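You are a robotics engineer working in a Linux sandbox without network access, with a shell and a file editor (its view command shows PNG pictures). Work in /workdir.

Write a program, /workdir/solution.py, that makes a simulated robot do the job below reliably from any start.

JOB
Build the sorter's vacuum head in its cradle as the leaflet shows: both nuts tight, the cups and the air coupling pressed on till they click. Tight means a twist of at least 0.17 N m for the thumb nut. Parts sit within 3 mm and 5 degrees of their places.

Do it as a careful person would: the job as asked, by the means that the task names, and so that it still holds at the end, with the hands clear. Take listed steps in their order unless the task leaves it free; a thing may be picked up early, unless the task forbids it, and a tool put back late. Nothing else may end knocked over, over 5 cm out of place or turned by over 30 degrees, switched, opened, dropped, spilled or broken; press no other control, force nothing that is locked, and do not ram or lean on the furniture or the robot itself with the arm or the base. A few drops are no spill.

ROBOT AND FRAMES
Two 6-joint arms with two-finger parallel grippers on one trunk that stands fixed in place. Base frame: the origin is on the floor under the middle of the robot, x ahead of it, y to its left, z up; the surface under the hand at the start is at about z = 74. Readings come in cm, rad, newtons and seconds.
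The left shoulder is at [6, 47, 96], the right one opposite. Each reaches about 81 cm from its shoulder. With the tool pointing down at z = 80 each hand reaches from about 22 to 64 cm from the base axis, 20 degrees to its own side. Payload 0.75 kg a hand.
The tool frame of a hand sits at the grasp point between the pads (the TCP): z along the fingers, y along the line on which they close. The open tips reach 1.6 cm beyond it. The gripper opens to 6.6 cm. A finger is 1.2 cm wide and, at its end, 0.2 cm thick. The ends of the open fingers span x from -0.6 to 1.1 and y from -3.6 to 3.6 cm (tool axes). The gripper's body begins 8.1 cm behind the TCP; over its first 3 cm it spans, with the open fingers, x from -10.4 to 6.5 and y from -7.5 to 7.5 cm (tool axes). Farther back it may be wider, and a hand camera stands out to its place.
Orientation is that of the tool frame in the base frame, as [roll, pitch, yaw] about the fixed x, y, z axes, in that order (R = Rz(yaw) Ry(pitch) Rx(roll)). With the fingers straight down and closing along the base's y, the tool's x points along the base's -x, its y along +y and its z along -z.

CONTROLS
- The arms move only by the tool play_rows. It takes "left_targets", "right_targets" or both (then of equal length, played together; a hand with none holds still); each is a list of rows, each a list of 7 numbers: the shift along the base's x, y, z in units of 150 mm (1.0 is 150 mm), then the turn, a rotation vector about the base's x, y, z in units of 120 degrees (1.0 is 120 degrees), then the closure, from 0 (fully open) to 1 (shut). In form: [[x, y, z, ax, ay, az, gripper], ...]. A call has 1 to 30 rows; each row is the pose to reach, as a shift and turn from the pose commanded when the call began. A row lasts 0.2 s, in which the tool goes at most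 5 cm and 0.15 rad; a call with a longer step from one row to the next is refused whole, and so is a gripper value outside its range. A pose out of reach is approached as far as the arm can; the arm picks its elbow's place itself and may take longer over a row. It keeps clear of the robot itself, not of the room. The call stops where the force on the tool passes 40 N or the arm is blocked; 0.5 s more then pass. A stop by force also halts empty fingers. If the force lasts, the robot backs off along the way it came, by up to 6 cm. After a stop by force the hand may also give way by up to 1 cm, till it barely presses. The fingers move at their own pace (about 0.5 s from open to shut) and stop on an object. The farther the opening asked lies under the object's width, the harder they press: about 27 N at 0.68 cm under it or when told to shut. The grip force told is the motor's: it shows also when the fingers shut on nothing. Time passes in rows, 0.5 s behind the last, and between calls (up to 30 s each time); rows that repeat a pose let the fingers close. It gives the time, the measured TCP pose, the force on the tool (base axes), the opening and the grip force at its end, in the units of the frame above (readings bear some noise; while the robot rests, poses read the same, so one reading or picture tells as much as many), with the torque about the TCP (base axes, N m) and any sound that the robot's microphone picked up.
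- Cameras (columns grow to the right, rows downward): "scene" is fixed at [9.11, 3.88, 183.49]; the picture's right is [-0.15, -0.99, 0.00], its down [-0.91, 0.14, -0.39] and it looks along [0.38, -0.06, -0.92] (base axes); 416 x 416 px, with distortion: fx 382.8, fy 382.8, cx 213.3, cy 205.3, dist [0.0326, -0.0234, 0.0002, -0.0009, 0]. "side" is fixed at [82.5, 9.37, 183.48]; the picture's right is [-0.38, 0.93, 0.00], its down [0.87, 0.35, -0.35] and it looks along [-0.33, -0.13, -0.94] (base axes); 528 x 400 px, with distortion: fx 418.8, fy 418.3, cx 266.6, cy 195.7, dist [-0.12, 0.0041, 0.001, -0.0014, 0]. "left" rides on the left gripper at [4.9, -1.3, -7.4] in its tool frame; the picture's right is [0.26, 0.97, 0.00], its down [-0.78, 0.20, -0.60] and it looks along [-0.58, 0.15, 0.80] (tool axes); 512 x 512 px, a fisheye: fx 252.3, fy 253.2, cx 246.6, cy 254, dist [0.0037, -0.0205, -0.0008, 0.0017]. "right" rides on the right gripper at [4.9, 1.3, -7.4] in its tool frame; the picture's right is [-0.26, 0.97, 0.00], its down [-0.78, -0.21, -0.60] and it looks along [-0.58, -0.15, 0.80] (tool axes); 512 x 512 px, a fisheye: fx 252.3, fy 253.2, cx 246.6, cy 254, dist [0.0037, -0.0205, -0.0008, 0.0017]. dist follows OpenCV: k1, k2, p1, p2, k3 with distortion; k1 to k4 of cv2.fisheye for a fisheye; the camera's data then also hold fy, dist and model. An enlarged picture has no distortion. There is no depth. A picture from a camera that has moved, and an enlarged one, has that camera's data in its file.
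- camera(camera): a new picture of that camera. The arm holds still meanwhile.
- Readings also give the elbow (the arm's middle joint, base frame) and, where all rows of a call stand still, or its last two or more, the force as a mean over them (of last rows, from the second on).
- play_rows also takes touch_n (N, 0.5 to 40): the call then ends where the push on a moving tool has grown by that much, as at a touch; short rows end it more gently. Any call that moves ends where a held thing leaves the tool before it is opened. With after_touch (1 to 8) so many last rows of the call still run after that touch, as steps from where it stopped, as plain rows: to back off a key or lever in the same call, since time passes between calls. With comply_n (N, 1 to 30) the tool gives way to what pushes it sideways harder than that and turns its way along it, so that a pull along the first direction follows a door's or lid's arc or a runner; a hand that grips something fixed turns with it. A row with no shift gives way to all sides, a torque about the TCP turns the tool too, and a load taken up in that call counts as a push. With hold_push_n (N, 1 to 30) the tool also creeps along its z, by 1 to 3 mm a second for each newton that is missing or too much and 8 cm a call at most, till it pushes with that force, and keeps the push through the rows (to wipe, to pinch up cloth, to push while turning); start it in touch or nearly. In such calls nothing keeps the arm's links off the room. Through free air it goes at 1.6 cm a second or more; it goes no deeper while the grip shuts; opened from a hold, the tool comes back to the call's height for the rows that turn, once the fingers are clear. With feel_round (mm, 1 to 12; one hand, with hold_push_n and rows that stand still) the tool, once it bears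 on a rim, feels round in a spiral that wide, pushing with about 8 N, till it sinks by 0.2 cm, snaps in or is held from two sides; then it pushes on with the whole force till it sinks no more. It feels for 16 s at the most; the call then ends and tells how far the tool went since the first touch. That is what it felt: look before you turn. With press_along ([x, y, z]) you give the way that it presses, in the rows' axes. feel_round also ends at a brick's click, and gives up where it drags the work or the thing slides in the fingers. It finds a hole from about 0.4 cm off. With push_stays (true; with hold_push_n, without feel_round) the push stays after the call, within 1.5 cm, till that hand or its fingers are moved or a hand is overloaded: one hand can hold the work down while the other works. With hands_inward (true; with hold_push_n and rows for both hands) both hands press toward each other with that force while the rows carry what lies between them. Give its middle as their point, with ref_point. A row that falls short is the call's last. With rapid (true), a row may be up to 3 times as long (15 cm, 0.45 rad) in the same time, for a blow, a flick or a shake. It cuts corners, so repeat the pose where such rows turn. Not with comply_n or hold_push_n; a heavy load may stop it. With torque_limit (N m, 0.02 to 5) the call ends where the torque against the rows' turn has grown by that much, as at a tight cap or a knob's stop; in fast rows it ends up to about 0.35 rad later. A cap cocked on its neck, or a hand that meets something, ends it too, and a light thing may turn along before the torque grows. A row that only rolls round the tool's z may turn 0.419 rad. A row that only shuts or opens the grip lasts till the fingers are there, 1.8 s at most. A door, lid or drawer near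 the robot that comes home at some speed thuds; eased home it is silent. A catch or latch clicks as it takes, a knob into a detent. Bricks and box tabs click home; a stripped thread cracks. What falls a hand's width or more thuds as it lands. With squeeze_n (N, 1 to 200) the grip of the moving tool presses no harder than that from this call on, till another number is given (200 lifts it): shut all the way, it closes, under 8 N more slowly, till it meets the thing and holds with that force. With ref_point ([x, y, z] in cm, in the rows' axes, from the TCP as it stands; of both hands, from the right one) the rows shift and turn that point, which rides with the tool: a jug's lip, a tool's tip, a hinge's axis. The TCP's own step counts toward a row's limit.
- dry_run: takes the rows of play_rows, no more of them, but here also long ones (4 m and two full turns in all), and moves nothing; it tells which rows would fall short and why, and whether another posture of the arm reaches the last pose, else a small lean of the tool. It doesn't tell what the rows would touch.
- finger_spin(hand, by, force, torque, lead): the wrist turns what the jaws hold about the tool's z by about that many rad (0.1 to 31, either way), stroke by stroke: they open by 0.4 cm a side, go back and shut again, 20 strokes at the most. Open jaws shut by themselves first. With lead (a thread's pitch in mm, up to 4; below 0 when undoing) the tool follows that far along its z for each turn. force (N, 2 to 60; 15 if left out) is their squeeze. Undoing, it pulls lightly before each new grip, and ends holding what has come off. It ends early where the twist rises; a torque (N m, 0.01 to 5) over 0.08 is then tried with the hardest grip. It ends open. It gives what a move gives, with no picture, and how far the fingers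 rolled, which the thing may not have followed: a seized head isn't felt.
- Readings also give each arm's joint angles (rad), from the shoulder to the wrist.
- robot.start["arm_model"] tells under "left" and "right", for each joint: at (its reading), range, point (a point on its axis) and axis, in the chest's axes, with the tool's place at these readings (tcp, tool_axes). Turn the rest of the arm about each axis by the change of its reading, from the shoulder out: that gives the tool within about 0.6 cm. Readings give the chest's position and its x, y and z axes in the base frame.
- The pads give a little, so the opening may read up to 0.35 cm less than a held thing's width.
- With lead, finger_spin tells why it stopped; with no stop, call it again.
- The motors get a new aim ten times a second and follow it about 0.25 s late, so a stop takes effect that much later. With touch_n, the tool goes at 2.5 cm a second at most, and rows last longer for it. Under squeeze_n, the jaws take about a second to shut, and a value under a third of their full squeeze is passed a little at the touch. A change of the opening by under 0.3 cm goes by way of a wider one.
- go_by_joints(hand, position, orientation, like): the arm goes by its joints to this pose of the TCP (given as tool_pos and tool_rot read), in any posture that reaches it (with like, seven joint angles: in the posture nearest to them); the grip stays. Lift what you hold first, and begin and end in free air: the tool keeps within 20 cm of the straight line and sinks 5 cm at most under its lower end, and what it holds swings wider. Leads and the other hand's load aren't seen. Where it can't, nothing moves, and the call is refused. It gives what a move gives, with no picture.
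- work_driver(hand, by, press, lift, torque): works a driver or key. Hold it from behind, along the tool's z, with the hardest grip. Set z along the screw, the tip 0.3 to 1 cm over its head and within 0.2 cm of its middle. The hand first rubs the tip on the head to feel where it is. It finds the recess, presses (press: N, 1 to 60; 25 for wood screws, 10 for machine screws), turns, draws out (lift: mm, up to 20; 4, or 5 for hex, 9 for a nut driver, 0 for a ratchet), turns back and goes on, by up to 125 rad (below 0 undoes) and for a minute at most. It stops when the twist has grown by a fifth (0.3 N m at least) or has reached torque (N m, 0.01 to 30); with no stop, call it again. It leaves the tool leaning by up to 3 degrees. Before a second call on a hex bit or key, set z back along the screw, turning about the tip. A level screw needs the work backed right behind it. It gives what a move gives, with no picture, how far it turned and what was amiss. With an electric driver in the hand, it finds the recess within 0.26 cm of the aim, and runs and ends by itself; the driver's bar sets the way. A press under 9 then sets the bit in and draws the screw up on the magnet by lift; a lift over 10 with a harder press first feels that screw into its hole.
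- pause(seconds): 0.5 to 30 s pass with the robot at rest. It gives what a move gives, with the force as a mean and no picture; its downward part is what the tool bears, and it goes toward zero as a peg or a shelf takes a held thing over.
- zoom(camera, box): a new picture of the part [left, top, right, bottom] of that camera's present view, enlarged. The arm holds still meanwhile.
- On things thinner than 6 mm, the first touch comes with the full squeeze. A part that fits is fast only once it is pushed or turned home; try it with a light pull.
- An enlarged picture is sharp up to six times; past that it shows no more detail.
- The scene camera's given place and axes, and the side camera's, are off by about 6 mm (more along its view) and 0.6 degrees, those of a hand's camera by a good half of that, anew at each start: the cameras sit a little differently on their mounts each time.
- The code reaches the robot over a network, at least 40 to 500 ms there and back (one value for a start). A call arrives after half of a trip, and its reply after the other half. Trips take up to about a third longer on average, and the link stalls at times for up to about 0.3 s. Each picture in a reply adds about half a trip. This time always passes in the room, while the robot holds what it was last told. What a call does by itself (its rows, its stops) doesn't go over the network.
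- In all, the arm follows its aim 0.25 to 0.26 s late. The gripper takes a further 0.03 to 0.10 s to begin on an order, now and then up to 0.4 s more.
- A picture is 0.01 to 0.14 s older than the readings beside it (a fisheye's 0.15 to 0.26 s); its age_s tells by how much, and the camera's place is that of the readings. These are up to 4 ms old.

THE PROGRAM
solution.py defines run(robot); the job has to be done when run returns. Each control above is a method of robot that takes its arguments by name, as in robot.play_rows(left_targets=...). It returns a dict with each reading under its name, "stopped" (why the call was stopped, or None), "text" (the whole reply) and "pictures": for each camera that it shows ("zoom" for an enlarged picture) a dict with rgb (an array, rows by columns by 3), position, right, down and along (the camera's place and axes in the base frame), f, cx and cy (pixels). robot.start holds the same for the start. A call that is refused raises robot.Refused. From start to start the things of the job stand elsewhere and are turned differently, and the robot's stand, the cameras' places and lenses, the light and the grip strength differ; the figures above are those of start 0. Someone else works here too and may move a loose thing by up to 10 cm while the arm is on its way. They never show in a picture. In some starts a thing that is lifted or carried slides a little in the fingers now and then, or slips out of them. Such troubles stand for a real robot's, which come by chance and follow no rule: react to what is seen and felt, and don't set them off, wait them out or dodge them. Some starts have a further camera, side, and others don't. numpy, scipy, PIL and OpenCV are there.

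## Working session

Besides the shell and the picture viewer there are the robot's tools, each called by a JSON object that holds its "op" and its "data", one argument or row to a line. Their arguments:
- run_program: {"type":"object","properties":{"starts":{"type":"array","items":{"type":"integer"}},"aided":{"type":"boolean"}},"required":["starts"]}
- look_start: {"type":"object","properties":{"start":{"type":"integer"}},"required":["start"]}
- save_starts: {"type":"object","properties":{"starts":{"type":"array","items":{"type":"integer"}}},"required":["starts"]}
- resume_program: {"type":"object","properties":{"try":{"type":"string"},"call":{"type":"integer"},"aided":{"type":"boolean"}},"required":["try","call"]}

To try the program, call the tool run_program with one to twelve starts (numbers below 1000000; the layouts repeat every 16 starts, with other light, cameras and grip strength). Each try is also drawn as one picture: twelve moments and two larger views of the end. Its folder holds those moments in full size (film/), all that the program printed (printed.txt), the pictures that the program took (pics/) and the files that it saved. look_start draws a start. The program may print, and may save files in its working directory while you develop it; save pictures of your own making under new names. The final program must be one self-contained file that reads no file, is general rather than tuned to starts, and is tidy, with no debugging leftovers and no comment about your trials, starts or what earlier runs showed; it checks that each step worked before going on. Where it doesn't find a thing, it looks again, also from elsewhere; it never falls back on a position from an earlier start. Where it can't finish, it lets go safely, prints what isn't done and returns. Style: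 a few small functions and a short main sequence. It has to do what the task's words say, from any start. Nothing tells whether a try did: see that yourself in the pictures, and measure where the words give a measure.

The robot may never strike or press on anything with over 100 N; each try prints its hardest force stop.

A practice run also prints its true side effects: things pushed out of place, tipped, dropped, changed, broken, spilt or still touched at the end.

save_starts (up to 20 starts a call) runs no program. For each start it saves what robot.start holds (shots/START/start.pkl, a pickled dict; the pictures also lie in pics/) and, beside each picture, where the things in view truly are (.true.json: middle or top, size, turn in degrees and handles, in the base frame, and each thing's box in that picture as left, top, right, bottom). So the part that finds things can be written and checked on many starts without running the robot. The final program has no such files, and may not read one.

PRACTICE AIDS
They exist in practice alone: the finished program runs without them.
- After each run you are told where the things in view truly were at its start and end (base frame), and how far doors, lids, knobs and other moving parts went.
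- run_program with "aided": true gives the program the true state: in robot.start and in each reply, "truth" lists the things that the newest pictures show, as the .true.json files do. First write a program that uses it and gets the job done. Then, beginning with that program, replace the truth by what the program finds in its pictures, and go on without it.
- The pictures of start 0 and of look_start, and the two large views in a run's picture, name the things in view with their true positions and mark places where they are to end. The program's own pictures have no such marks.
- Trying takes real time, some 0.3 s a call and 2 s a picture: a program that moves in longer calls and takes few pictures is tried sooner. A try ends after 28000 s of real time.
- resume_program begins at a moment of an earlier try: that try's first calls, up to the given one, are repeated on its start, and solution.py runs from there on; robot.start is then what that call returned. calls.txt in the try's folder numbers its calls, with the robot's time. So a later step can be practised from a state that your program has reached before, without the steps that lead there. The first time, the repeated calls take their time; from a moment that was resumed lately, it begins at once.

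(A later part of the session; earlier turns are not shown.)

{"op": "run_program", "data": {
  "starts": [0,1,2,3,4,5,6,7,8,9,10,11],
  "aided": true
}}

```text
start 0: the program ran to its end; ended at 17 s after 19 calls; force stops 0; side effects: none; picture: runs/021_start0/film.png
truly, at the start (base frame, cm): manifold block middle [41.1, 28.8, 76.4], turned -159.0 degrees; brass stem middle [63.0, -23.0, 77.3], turned -90.0 degrees; brass stem middle [63.0, -27.5, 77.3], turned -90.0 degrees; brass stem middle [63.0, -32.0, 77.3], turned -90.0 degrees; brass stem middle [63.0, -36.5, 77.3], turned -90.0 degrees; keeper plate middle [63.0, 33.0, 75.8], turned -90.0 degrees; suction cup middle [48.9, -31.8, 75.3], turned -180.0 degrees; suction cup middle [42.6, -8.8, 75.3], turned -57.0 degrees; suction cup middle [68.4, -46.1, 75.3], turned 12.0 degrees; suction cup middle [57.4, -23.7, 75.3], turned 107.0 degrees; thumb nut middle [72.1, -34.2, 75.1], turned 6.0 degrees; thumb nut middle [50.8, 10.0, 75.1], turned 170.0 degrees; air coupling middle [43.0, -30.0, 76.1], turned 42.0 degrees
truly, at the end (base frame, cm): manifold block middle [41.1, 28.8, 76.4], turned -159.0 degrees; brass stem middle [63.0, -23.0, 77.3], turned -90.0 degrees; brass stem middle [63.0, -27.5, 77.3], turned -90.0 degrees; brass stem middle [63.0, -32.0, 77.3], turned -90.0 degrees; brass stem middle [63.0, -36.5, 77.3], turned -90.0 degrees; keeper plate middle [63.0, 33.0, 75.8], turned -90.0 degrees; suction cup middle [48.9, -31.8, 75.3], turned -180.0 degrees; suction cup middle [42.6, -8.8, 75.3], turned -57.0 degrees; suction cup middle [68.4, -46.1, 75.3], turned 12.0 degrees; suction cup middle [57.4, -23.7, 75.3], turned 107.0 degrees; thumb nut middle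 [72.1, -34.2, 75.1], turned 6.0 degrees; thumb nut middle [50.8, 10.0, 75.1], turned 170.0 degrees; air coupling middle [43.0, -30.0, 76.1], turned 42.0 degrees
parked t=8 [0.18 -0.04 0.21 | 0.3 -0.5 -0.2] q [-40.1 122.8] F [2.8, 1.4, 2.3] w 6.6 g 0.0 
[ 21.34  54.28 106.72]
parked t=13 [0.02 0.01 0.26 | -0.0 -0.1 -0.0] q [-40.1 122.7] F [3.4, -1.3, 2.3] w 6.6 g 0.0 
[ 21.18 -54.31 106.77]

start 1: the program ran to its end; ended at 22 s after 18 calls; force stops 0; side effects: none; picture: runs/021_start1/film.png
truly, at the start (base frame, cm): manifold block middle [38.5, 10.1, 76.4], turned -155.0 degrees; brass stem middle [63.0, -23.0, 77.3], turned -90.0 degrees; brass stem middle [63.0, -27.5, 77.3], turned -90.0 degrees; brass stem middle [63.0, -32.0, 77.3], turned -90.0 degrees; brass stem middle [63.0, -36.5, 77.3], turned -90.0 degrees; keeper plate middle [63.0, 33.0, 75.8], turned -90.0 degrees; suction cup middle [67.9, -15.8, 75.3], turned -117.0 degrees; suction cup middle [48.8, -10.1, 75.3], turned -94.0 degrees; suction cup middle [60.0, -47.9, 75.3], turned -33.0 degrees; suction cup middle [72.5, -28.1, 75.3], turned -12.0 degrees; thumb nut middle [41.8, -21.5, 75.1], turned -39.0 degrees; thumb nut middle [42.4, -10.4, 75.1], turned -20.0 degrees; air coupling middle [31.7, -29.0, 76.1], turned 118.0 degrees
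truly, at the end (base frame, cm): manifold block middle [38.5, 10.1, 76.4], turned -155.0 degrees; brass stem middle [63.0, -23.0, 77.3], turned -90.0 degrees; brass stem middle [63.0, -27.5, 77.3], turned -90.0 degrees; brass stem middle [63.0, -32.0, 77.3], turned -90.0 degrees; brass stem middle [63.0, -36.5, 77.3], turned -90.0 degrees; keeper plate middle [63.0, 33.0, 75.8], turned -90.0 degrees; suction cup middle [67.9, -15.8, 75.3], turned -117.0 degrees; suction cup middle [48.8, -10.1, 75.3], turned -94.0 degrees; suction cup middle [60.0, -47.9, 75.3], turned -33.0 degrees; suction cup middle [72.5, -28.1, 75.3], turned -12.0 degrees; thumb nut middle [41.8, -21.5, 75.1], turned -39.0 degrees; thumb nut middle [42.4, -10.4, 75.1], turned -20.0 degrees; air coupling middle [31.7, -29.0, 76.1], turned 118.0 degrees
parked t=8 [0.03 -0.05 0.20 | 0.0 -0.3 0.0] q [-40.2 122.9] F [3.7, 1.3, 3.7] w 6.6 g 0.0 
[ 21.19  54.27 106.71]
parked t=12 [-0.12 -0.01 -0.01 | -0.1 -0.2 0.1] q [-40.5 123.4] F [3.3, -0.9, 1.9] w 6.6 g 0.1 
[ 21.04 -54.33 106.5 ]

start 2: the program ran to its end; ended at 13 s after 18 calls; force stops 0; side effects: none; picture: runs/021_start2/film.png
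truly, at the start (base frame, cm): manifold block middle [47.0, 9.8, 76.4], turned -110.0 degrees; brass stem middle [63.0, -23.0, 77.3], turned -90.0 degrees; brass stem middle [63.0, -27.5, 77.3], turned -90.0 degrees; brass stem middle [63.0, -32.0, 77.3], turned -90.0 degrees; brass stem middle [63.0, -36.5, 77.3], turned -90.0 degrees; keeper plate middle [63.0, 33.0, 75.8], turned -90.0 degrees; suction cup middle [38.0, -9.0, 75.3], turned -85.0 degrees; suction cup middle [44.8, -44.4, 75.3], turned -17.0 degrees; suction cup middle [38.9, -26.4, 75.3], turned 99.0 degrees; suction cup middle [42.4, -18.0, 75.3], turned 173.0 degrees; thumb nut middle [55.3, -45.4, 75.1], turned 47.0 degrees; thumb nut middle [56.3, -19.9, 75.1], turned -180.0 degrees; air coupling middle [56.2, -25.2, 76.1], turned 108.0 degrees
truly, at the end (base frame, cm): manifold block middle [47.0, 9.8, 76.4], turned -110.0 degrees; brass stem middle [63.0, -23.0, 77.3], turned -90.0 degrees; brass stem middle [63.0, -27.5, 77.3], turned -90.0 degrees; brass stem middle [63.0, -32.0, 77.3], turned -90.0 degrees; brass stem middle [63.0, -36.5, 77.3], turned -90.0 degrees; keeper plate middle [63.0, 33.0, 75.8], turned -90.0 degrees; suction cup middle [38.0, -9.0, 75.3], turned -85.0 degrees; suction cup middle [44.8, -44.4, 75.3], turned -17.0 degrees; suction cup middle [38.9, -26.4, 75.3], turned 99.0 degrees; suction cup middle [42.4, -18.0, 75.3], turned 173.0 degrees; thumb nut middle [55.3, -45.4, 75.1], turned 47.0 degrees; thumb nut middle [56.3, -19.9, 75.1], turned -180.0 degrees; air coupling middle [56.2, -25.2, 76.1], turned 108.0 degrees
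parked t=7 [0.01 0.33 0.12 | 0.2 -0.4 0.0] q [-40.1 123. ] F [3.0, 1.4, 2.8] w 6.6 g 0.1 
[ 21.17  54.65 106.63]
parked t=11 [0.02 0.20 0.11 | -0.1 -0.3 0.3] q [-40.5 123.2] F [2.8, -1.4, 1.9] w 6.6 g 0.0 
[ 21.18 -54.12 106.62]

start 3: the program ran to its end; ended at 12 s after 18 calls; force stops 0; side effects: none; picture: runs/021_start3/film.png
truly, at the start (base frame, cm): manifold block middle [42.4, 31.0, 76.4], turned -66.0 degrees; brass stem middle [63.0, -23.0, 77.3], turned -90.0 degrees; brass stem middle [63.0, -27.5, 77.3], turned -90.0 degrees; brass stem middle [63.0, -32.0, 77.3], turned -90.0 degrees; brass stem middle [63.0, -36.5, 77.3], turned -90.0 degrees; keeper plate middle [63.0, 33.0, 75.8], turned -90.0 degrees; suction cup middle [42.4, -5.2, 75.3], turned 123.0 degrees; suction cup middle [69.0, -16.0, 75.3], turned -117.0 degrees; suction cup middle [51.1, -1.8, 75.3], turned -162.0 degrees; suction cup middle [55.3, -42.3, 75.3], turned 101.0 degrees; thumb nut middle [55.6, -31.5, 75.1], turned -156.0 degrees; thumb nut middle [44.5, -42.0, 75.1], turned -74.0 degrees; air coupling middle [63.6, -49.9, 76.1], turned 63.0 degrees
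truly, at the end (base frame, cm): manifold block middle [42.4, 31.0, 76.4], turned -66.0 degrees; brass stem middle [63.0, -23.0, 77.3], turned -90.0 degrees; brass stem middle [63.0, -27.5, 77.3], turned -90.0 degrees; brass stem middle [63.0, -32.0, 77.3], turned -90.0 degrees; brass stem middle [63.0, -36.5, 77.3], turned -90.0 degrees; keeper plate middle [63.0, 33.0, 75.8], turned -90.0 degrees; suction cup middle [42.4, -5.2, 75.3], turned 123.0 degrees; suction cup middle [69.0, -16.0, 75.3], turned -117.0 degrees; suction cup middle [51.1, -1.8, 75.3], turned -162.0 degrees; suction cup middle [55.3, -42.3, 75.3], turned 101.0 degrees; thumb nut middle [55.6, -31.5, 75.1], turned -156.0 degrees; thumb nut middle [44.5, -42.0, 75.1], turned -74.0 degrees; air coupling middle [63.6, -49.9, 76.1], turned 63.0 degrees
parked t=7 [-0.15 -0.08 0.09 | 0.1 -0.0 0.1] q [-40.5 123.2] F [3.4, 0.1, 3.6] w 6.61 g 0.2 
[ 21.01  54.24 106.6 ]
parked t=11 [0.10 0.10 0.14 | -0.2 -0.2 0.1] q [-40.2 123. ] F [3.0, -0.8, 3.4] w 6.61 g 0.1 
[ 21.26 -54.22 106.65]

start 4: the program ran to its end; ended at 16 s after 18 calls; force stops 0; side effects: none; picture: runs/021_start4/film.png
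truly, at the start (base frame, cm): manifold block middle [44.0, 20.1, 76.4], turned -160.0 degrees; brass stem middle [63.0, -23.0, 77.3], turned -90.0 degrees; brass stem middle [63.0, -27.5, 77.3], turned -90.0 degrees; brass stem middle [63.0, -32.0, 77.3], turned -90.0 degrees; brass stem middle [63.0, -36.5, 77.3], turned -90.0 degrees; keeper plate middle [63.0, 33.0, 75.8], turned -90.0 degrees; suction cup middle [46.5, -1.4, 75.3], turned -42.0 degrees; suction cup middle [51.8, -7.1, 75.3], turned 40.0 degrees; suction cup middle [44.5, -40.3, 75.3], turned 83.0 degrees; suction cup middle [42.0, -12.6, 75.3], turned -170.0 degrees; thumb nut middle [51.8, -35.8, 75.1], turned 129.0 degrees; thumb nut middle [37.7, -28.7, 75.1], turned -159.0 degrees; air coupling middle [56.0, -30.8, 76.1], turned 78.0 degrees
truly, at the end (base frame, cm): manifold block middle [44.0, 20.1, 76.4], turned -160.0 degrees; brass stem middle [63.0, -23.0, 77.3], turned -90.0 degrees; brass stem middle [63.0, -27.5, 77.3], turned -90.0 degrees; brass stem middle [63.0, -32.0, 77.3], turned -90.0 degrees; brass stem middle [63.0, -36.5, 77.3], turned -90.0 degrees; keeper plate middle [63.0, 33.0, 75.8], turned -90.0 degrees; suction cup middle [46.5, -1.4, 75.3], turned -42.0 degrees; suction cup middle [51.8, -7.1, 75.3], turned 40.0 degrees; suction cup middle [44.5, -40.3, 75.3], turned 83.0 degrees; suction cup middle [42.0, -12.6, 75.3], turned -170.0 degrees; thumb nut middle [51.8, -35.8, 75.1], turned 129.0 degrees; thumb nut middle [37.7, -28.7, 75.1], turned -159.0 degrees; air coupling middle [56.0, -30.8, 76.1], turned 78.0 degrees
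parked t=7 [0.13 -0.07 0.15 | 0.1 -0.1 -0.2] q [-40.  122.8] F [2.4, 0.6, 4.3] w 6.61 g 0.1 
[ 21.29  54.25 106.66]
parked t=12 [0.01 0.22 0.16 | -0.1 -0.2 0.2] q [-40.4 123. ] F [3.0, -1.5, 2.4] w 6.61 g 0.0 
[ 21.17 -54.1  106.67]

start 5: the program ran to its end; ended at 12 s after 18 calls; force stops 0; side effects: none; picture: runs/021_start5/film.png
truly, at the start (base frame, cm): manifold block middle [41.5, 30.0, 76.4], turned 61.0 degrees; brass stem middle [63.0, -23.0, 77.3], turned -90.0 degrees; brass stem middle [63.0, -27.5, 77.3], turned -90.0 degrees; brass stem middle [63.0, -32.0, 77.3], turned -90.0 degrees; brass stem middle [63.0, -36.5, 77.3], turned -90.0 degrees; keeper plate middle [63.0, 33.0, 75.8], turned -90.0 degrees; suction cup middle [48.1, -19.4, 75.3], turned -18.0 degrees; suction cup middle [41.7, -45.2, 75.3], turned -107.0 degrees; suction cup middle [40.8, -10.7, 75.3], turned 96.0 degrees; suction cup middle [49.7, -33.8, 75.3], turned -75.0 degrees; thumb nut middle [46.1, -40.0, 75.1], turned -41.0 degrees; thumb nut middle [46.1, -13.1, 75.1], turned 159.0 degrees; air coupling middle [55.4, -43.4, 76.1], turned 148.0 degrees
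truly, at the end (base frame, cm): manifold block middle [41.5, 30.0, 76.4], turned 61.0 degrees; brass stem middle [63.0, -23.0, 77.3], turned -90.0 degrees; brass stem middle [63.0, -27.5, 77.3], turned -90.0 degrees; brass stem middle [63.0, -32.0, 77.3], turned -90.0 degrees; brass stem middle [63.0, -36.5, 77.3], turned -90.0 degrees; keeper plate middle [63.0, 33.0, 75.8], turned -90.0 degrees; suction cup middle [48.1, -19.4, 75.3], turned -18.0 degrees; suction cup middle [41.7, -45.2, 75.3], turned -107.0 degrees; suction cup middle [40.8, -10.7, 75.3], turned 96.0 degrees; suction cup middle [49.7, -33.8, 75.3], turned -75.0 degrees; thumb nut middle [46.1, -40.0, 75.1], turned -41.0 degrees; thumb nut middle [46.1, -13.1, 75.1], turned 159.0 degrees; air coupling middle [55.4, -43.4, 76.1], turned 148.0 degrees
parked t=7 [-0.07 -0.03 0.09 | 0.2 -0.2 -0.2] q [-40.4 123.2] F [2.1, 0.8, 3.6] w 6.59 g 0.1 
[ 21.09  54.29 106.6 ]
parked t=11 [-0.04 0.00 0.11 | -0.1 -0.1 0.1] q [-40.3 123. ] F [3.7, -0.7, 2.9] w 6.59 g 0.1 
[ 21.12 -54.32 106.62]

start 6: the program ran to its end; ended at 16 s after 18 calls; force stops 0; side effects: none; picture: runs/021_start6/film.png
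truly, at the start (base frame, cm): manifold block middle [42.3, 18.1, 76.4], turned 73.0 degrees; brass stem middle [63.0, -23.0, 77.3], turned -90.0 degrees; brass stem middle [63.0, -27.5, 77.3], turned -90.0 degrees; brass stem middle [63.0, -32.0, 77.3], turned -90.0 degrees; brass stem middle [63.0, -36.5, 77.3], turned -90.0 degrees; keeper plate middle [63.0, 33.0, 75.8], turned -90.0 degrees; suction cup middle [50.1, -23.0, 75.3], turned -25.0 degrees; suction cup middle [50.4, -10.0, 75.3], turned -132.0 degrees; suction cup middle [72.6, -27.3, 75.3], turned -110.0 degrees; suction cup middle [33.2, -24.7, 75.3], turned -83.0 degrees; thumb nut middle [69.8, -18.5, 75.1], turned -6.0 degrees; thumb nut middle [54.6, -42.3, 75.1], turned 77.0 degrees; air coupling middle [64.5, -47.0, 74.9], turned -176.0 degrees
truly, at the end (base frame, cm): manifold block middle [42.3, 18.1, 76.4], turned 73.0 degrees; brass stem middle [63.0, -23.0, 77.3], turned -90.0 degrees; brass stem middle [63.0, -27.5, 77.3], turned -90.0 degrees; brass stem middle [63.0, -32.0, 77.3], turned -90.0 degrees; brass stem middle [63.0, -36.5, 77.3], turned -90.0 degrees; keeper plate middle [63.0, 33.0, 75.8], turned -90.0 degrees; suction cup middle [50.1, -23.0, 75.3], turned -25.0 degrees; suction cup middle [50.4, -10.0, 75.3], turned -132.0 degrees; suction cup middle [72.6, -27.3, 75.3], turned -110.0 degrees; suction cup middle [33.2, -24.7, 75.3], turned -83.0 degrees; thumb nut middle [69.8, -18.5, 75.1], turned -6.0 degrees; thumb nut middle [54.6, -42.3, 75.1], turned 77.0 degrees; air coupling middle [64.5, -47.0, 74.9], turned -176.0 degrees
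parked t=8 [0.15 -0.04 0.11 | 0.1 -0.2 0.0] q [-40.  122.9] F [1.9, 0.7, 2.9] w 6.6 g 0.1 
[ 21.31  54.28 106.62]
parked t=12 [-0.02 -0.01 0.17 | -0.3 -0.3 -0.0] q [-40.4 123. ] F [2.9, -1.6, 2.8] w 6.6 g 0.1 
[ 21.14 -54.33 106.68]

start 7: the program ran to its end; ended at 17 s after 18 calls; force stops 0; side effects: none; picture: runs/021_start7/film.png
truly, at the start (base frame, cm): manifold block middle [43.3, 42.9, 76.4], turned -40.0 degrees; brass stem middle [63.0, -23.0, 77.3], turned -90.0 degrees; brass stem middle [63.0, -27.5, 77.3], turned -90.0 degrees; brass stem middle [63.0, -32.0, 77.3], turned -90.0 degrees; brass stem middle [63.0, -36.5, 77.3], turned -90.0 degrees; keeper plate middle [63.0, 33.0, 75.8], turned -90.0 degrees; suction cup middle [54.6, -35.4, 75.3], turned 134.0 degrees; suction cup middle [68.2, -16.5, 75.3], turned -124.0 degrees; suction cup middle [39.1, -40.0, 75.3], turned 170.0 degrees; suction cup middle [52.0, -1.0, 75.3], turned 102.0 degrees; thumb nut middle [50.6, -6.4, 75.1], turned 89.0 degrees; thumb nut middle [49.9, -27.8, 75.1], turned 2.0 degrees; air coupling middle [48.1, -23.1, 76.1], turned 44.0 degrees
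truly, at the end (base frame, cm): manifold block middle [43.3, 42.9, 76.4], turned -40.0 degrees; brass stem middle [63.0, -23.0, 77.3], turned -90.0 degrees; brass stem middle [63.0, -27.5, 77.3], turned -90.0 degrees; brass stem middle [63.0, -32.0, 77.3], turned -90.0 degrees; brass stem middle [63.0, -36.5, 77.3], turned -90.0 degrees; keeper plate middle [63.0, 33.0, 75.8], turned -90.0 degrees; suction cup middle [54.6, -35.4, 75.3], turned 134.0 degrees; suction cup middle [68.2, -16.5, 75.3], turned -124.0 degrees; suction cup middle [39.1, -40.0, 75.3], turned 170.0 degrees; suction cup middle [52.0, -1.0, 75.3], turned 102.0 degrees; thumb nut middle [50.6, -6.4, 75.1], turned 89.0 degrees; thumb nut middle [49.9, -27.8, 75.1], turned 2.0 degrees; air coupling middle [48.1, -23.1, 76.1], turned 44.0 degrees
parked t=7 [-0.05 -0.01 0.18 | -0.0 -0.2 0.0] q [-40.3 122.9] F [2.7, 0.7, 2.6] w 6.6 g 0.0 
[ 21.11  54.31 106.69]
parked t=11 [0.01 0.04 0.04 | -0.2 -0.3 0.2] q [-40.4 123.3] F [2.9, -1.3, 2.6] w 6.6 g 0.0 
[ 21.17 -54.28 106.55]

start 8: the program ran to its end; ended at 20 s after 18 calls; force stops 0; side effects: none; picture: runs/021_start8/film.png
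truly, at the start (base frame, cm): manifold block middle [41.1, 41.1, 76.4], turned -115.0 degrees; brass stem middle [63.0, -23.0, 77.3], turned -90.0 degrees; brass stem middle [63.0, -27.5, 77.3], turned -90.0 degrees; brass stem middle [63.0, -32.0, 77.3], turned -90.0 degrees; brass stem middle [63.0, -36.5, 77.3], turned -90.0 degrees; keeper plate middle [63.0, 33.0, 75.8], turned -90.0 degrees; suction cup middle [70.3, -14.9, 75.3], turned 39.0 degrees; suction cup middle [48.8, -9.3, 75.3], turned 112.0 degrees; suction cup middle [40.3, -10.3, 75.3], turned -46.0 degrees; suction cup middle [43.7, -46.8, 75.3], turned -179.0 degrees; thumb nut middle [46.1, -39.0, 75.1], turned -25.0 degrees; thumb nut middle [67.8, -36.8, 75.1], turned 169.0 degrees; air coupling middle [45.7, -32.9, 76.1], turned -176.0 degrees
truly, at the end (base frame, cm): manifold block middle [41.1, 41.1, 76.4], turned -115.0 degrees; brass stem middle [63.0, -23.0, 77.3], turned -90.0 degrees; brass stem middle [63.0, -27.5, 77.3], turned -90.0 degrees; brass stem middle [63.0, -32.0, 77.3], turned -90.0 degrees; brass stem middle [63.0, -36.5, 77.3], turned -90.0 degrees; keeper plate middle [63.0, 33.0, 75.8], turned -90.0 degrees; suction cup middle [70.3, -14.9, 75.3], turned 39.0 degrees; suction cup middle [48.8, -9.3, 75.3], turned 112.0 degrees; suction cup middle [40.3, -10.3, 75.3], turned -46.0 degrees; suction cup middle [43.7, -46.8, 75.3], turned -179.0 degrees; thumb nut middle [46.1, -39.0, 75.1], turned -25.0 degrees; thumb nut middle [67.8, -36.8, 75.1], turned 169.0 degrees; air coupling middle [45.7, -32.9, 76.1], turned -176.0 degrees
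parked t=7 [0.05 0.10 0.17 | 0.3 -0.4 -0.1] q [-40.3 123. ] F [2.7, 0.6, 4.0] w 6.6 g 0.1 
[ 21.21  54.42 106.68]
parked t=12 [-0.06 -0.02 0.01 | -0.2 -0.4 0.2] q [-40.5 123.4] F [3.7, -1.6, 1.7] w 6.6 g 0.1 
[ 21.1  -54.34 106.52]

start 9: the program ran to its end; ended at 18 s after 18 calls; force stops 0; side effects: none; picture: runs/021_start9/film.png
truly, at the start (base frame, cm): manifold block middle [44.5, 35.7, 76.4], turned 111.0 degrees; brass stem middle [63.0, -23.0, 77.3], turned -90.0 degrees; brass stem middle [63.0, -27.5, 77.3], turned -90.0 degrees; brass stem middle [63.0, -32.0, 77.3], turned -90.0 degrees; brass stem middle [63.0, -36.5, 77.3], turned -90.0 degrees; keeper plate middle [63.0, 33.0, 75.8], turned -90.0 degrees; suction cup middle [35.5, -6.2, 75.3], turned 61.0 degrees; suction cup middle [46.8, -3.7, 75.3], turned 88.0 degrees; suction cup middle [53.2, -35.3, 75.3], turned -106.0 degrees; suction cup middle [41.6, -41.1, 75.3], turned 59.0 degrees; thumb nut middle [53.4, -29.1, 75.1], turned -128.0 degrees; thumb nut middle [68.7, -30.8, 75.1], turned -141.0 degrees; air coupling middle [75.2, -27.3, 76.1], turned 165.0 degrees
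truly, at the end (base frame, cm): manifold block middle [44.5, 35.7, 76.4], turned 111.0 degrees; brass stem middle [63.0, -23.0, 77.3], turned -90.0 degrees; brass stem middle [63.0, -27.5, 77.3], turned -90.0 degrees; brass stem middle [63.0, -32.0, 77.3], turned -90.0 degrees; brass stem middle [63.0, -36.5, 77.3], turned -90.0 degrees; keeper plate middle [63.0, 33.0, 75.8], turned -90.0 degrees; suction cup middle [35.5, -6.2, 75.3], turned 61.0 degrees; suction cup middle [46.8, -3.7, 75.3], turned 88.0 degrees; suction cup middle [53.2, -35.3, 75.3], turned -106.0 degrees; suction cup middle [41.6, -41.1, 75.3], turned 59.0 degrees; thumb nut middle [53.4, -29.1, 75.1], turned -128.0 degrees; thumb nut middle [68.7, -30.8, 75.1], turned -141.0 degrees; air coupling middle [75.2, -27.3, 76.1], turned 165.0 degrees
parked t=8 [-0.03 -0.03 0.10 | 0.0 -0.3 -0.1] q [-40.3 123.1] F [3.3, 0.2, 2.3] w 6.59 g 0.2 
[ 21.13  54.29 106.61]
parked t=12 [0.02 -0.08 0.18 | -0.3 -0.3 0.1] q [-40.3 122.9] F [2.8, -0.7, 2.7] w 6.59 g 0.1 
[ 21.18 -54.4  106.69]

start 10: the program ran to its end; ended at 14 s after 19 calls; force stops 0; side effects: none; picture: runs/021_start10/film.png
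truly, at the start (base frame, cm): manifold block middle [43.7, 28.2, 76.4], turned -86.0 degrees; brass stem middle [63.0, -23.0, 77.3], turned -90.0 degrees; brass stem middle [63.0, -27.5, 77.3], turned -90.0 degrees; brass stem middle [63.0, -32.0, 77.3], turned -90.0 degrees; brass stem middle [63.0, -36.5, 77.3], turned -90.0 degrees; keeper plate middle [63.0, 33.0, 75.8], turned -90.0 degrees; suction cup middle [36.2, -15.4, 75.3], turned 95.0 degrees; suction cup middle [50.7, 2.2, 75.3], turned 87.0 degrees; suction cup middle [40.6, -4.5, 75.3], turned 146.0 degrees; suction cup middle [53.3, -24.9, 75.3], turned -172.0 degrees; thumb nut middle [46.8, -2.7, 75.1], turned -95.0 degrees; thumb nut middle [75.8, -27.8, 75.1], turned -164.0 degrees; air coupling middle [42.5, -39.0, 76.1], turned 16.0 degrees; leaflet middle [77.6, 6.1, 87.3], turned -92.0 degrees
truly, at the end (base frame, cm): manifold block middle [43.7, 28.2, 76.4], turned -86.0 degrees; brass stem middle [63.0, -23.0, 77.3], turned -90.0 degrees; brass stem middle [63.0, -27.5, 77.3], turned -90.0 degrees; brass stem middle [63.0, -32.0, 77.3], turned -90.0 degrees; brass stem middle [63.0, -36.5, 77.3], turned -90.0 degrees; keeper plate middle [63.0, 33.0, 75.8], turned -90.0 degrees; suction cup middle [36.2, -15.4, 75.3], turned 95.0 degrees; suction cup middle [50.7, 2.2, 75.3], turned 87.0 degrees; suction cup middle [40.6, -4.5, 75.3], turned 146.0 degrees; suction cup middle [53.3, -24.9, 75.3], turned -172.0 degrees; thumb nut middle [46.8, -2.7, 75.1], turned -95.0 degrees; thumb nut middle [75.8, -27.8, 75.1], turned -164.0 degrees; air coupling middle [42.5, -39.0, 76.1], turned 16.0 degrees
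parked t=8 [0.20 -0.07 0.03 | 0.0 -0.2 -0.2] q [-39.9 123. ] F [2.9, 0.2, 4.1] w 6.6 g 0.1 
[ 21.36  54.25 106.54]
parked t=12 [0.01 0.02 0.04 | -0.2 -0.3 0.3] q [-40.4 123.2] F [2.5, -1.5, 2.1] w 6.6 g 0.0 
[ 21.17 -54.3  106.55]

start 11: the program ran to its end; ended at 12 s after 18 calls; force stops 0; side effects: none; picture: runs/021_start11/film.png
truly, at the start (base frame, cm): manifold block middle [41.1, 28.7, 76.4], turned 134.0 degrees; brass stem middle [63.0, -23.0, 77.3], turned -90.0 degrees; brass stem middle [63.0, -27.5, 77.3], turned -90.0 degrees; brass stem middle [63.0, -32.0, 77.3], turned -90.0 degrees; brass stem middle [63.0, -36.5, 77.3], turned -90.0 degrees; keeper plate middle [63.0, 33.0, 75.8], turned -90.0 degrees; suction cup middle [68.3, -32.7, 75.3], turned -43.0 degrees; suction cup middle [42.1, 3.9, 75.3], turned 33.0 degrees; suction cup middle [40.0, -16.9, 75.3], turned -156.0 degrees; suction cup middle [56.8, -19.2, 75.3], turned -36.0 degrees; thumb nut middle [32.8, -22.2, 75.1], turned 40.0 degrees; thumb nut middle [74.9, -36.2, 75.1], turned 114.0 degrees; air coupling middle [46.9, -8.3, 76.1], turned -12.0 degrees
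truly, at the end (base frame, cm): manifold block middle [41.1, 28.7, 76.4], turned 134.0 degrees; brass stem middle [63.0, -23.0, 77.3], turned -90.0 degrees; brass stem middle [63.0, -27.5, 77.3], turned -90.0 degrees; brass stem middle [63.0, -32.0, 77.3], turned -90.0 degrees; brass stem middle [63.0, -36.5, 77.3], turned -90.0 degrees; keeper plate middle [63.0, 33.0, 75.8], turned -90.0 degrees; suction cup middle [68.3, -32.7, 75.3], turned -43.0 degrees; suction cup middle [42.1, 3.9, 75.3], turned 33.0 degrees; suction cup middle [40.0, -16.9, 75.3], turned -156.0 degrees; suction cup middle [56.8, -19.2, 75.3], turned -36.0 degrees; thumb nut middle [32.8, -22.2, 75.1], turned 40.0 degrees; thumb nut middle [74.9, -36.2, 75.1], turned 114.0 degrees; air coupling middle [46.9, -8.3, 76.1], turned -12.0 degrees
parked t=7 [-0.01 0.10 0.05 | 0.1 -0.2 0.2] q [-40.2 123.1] F [3.5, 0.7, 3.3] w 6.6 g 0.1 
[ 21.15  54.42 106.56]
parked t=10 [-0.05 -0.03 0.04 | 0.0 -0.2 -0.1] q [-40.3 123.2] F [3.4, -0.9, 1.7] w 6.6 g 0.1 
[ 21.11 -54.35 106.55]
```

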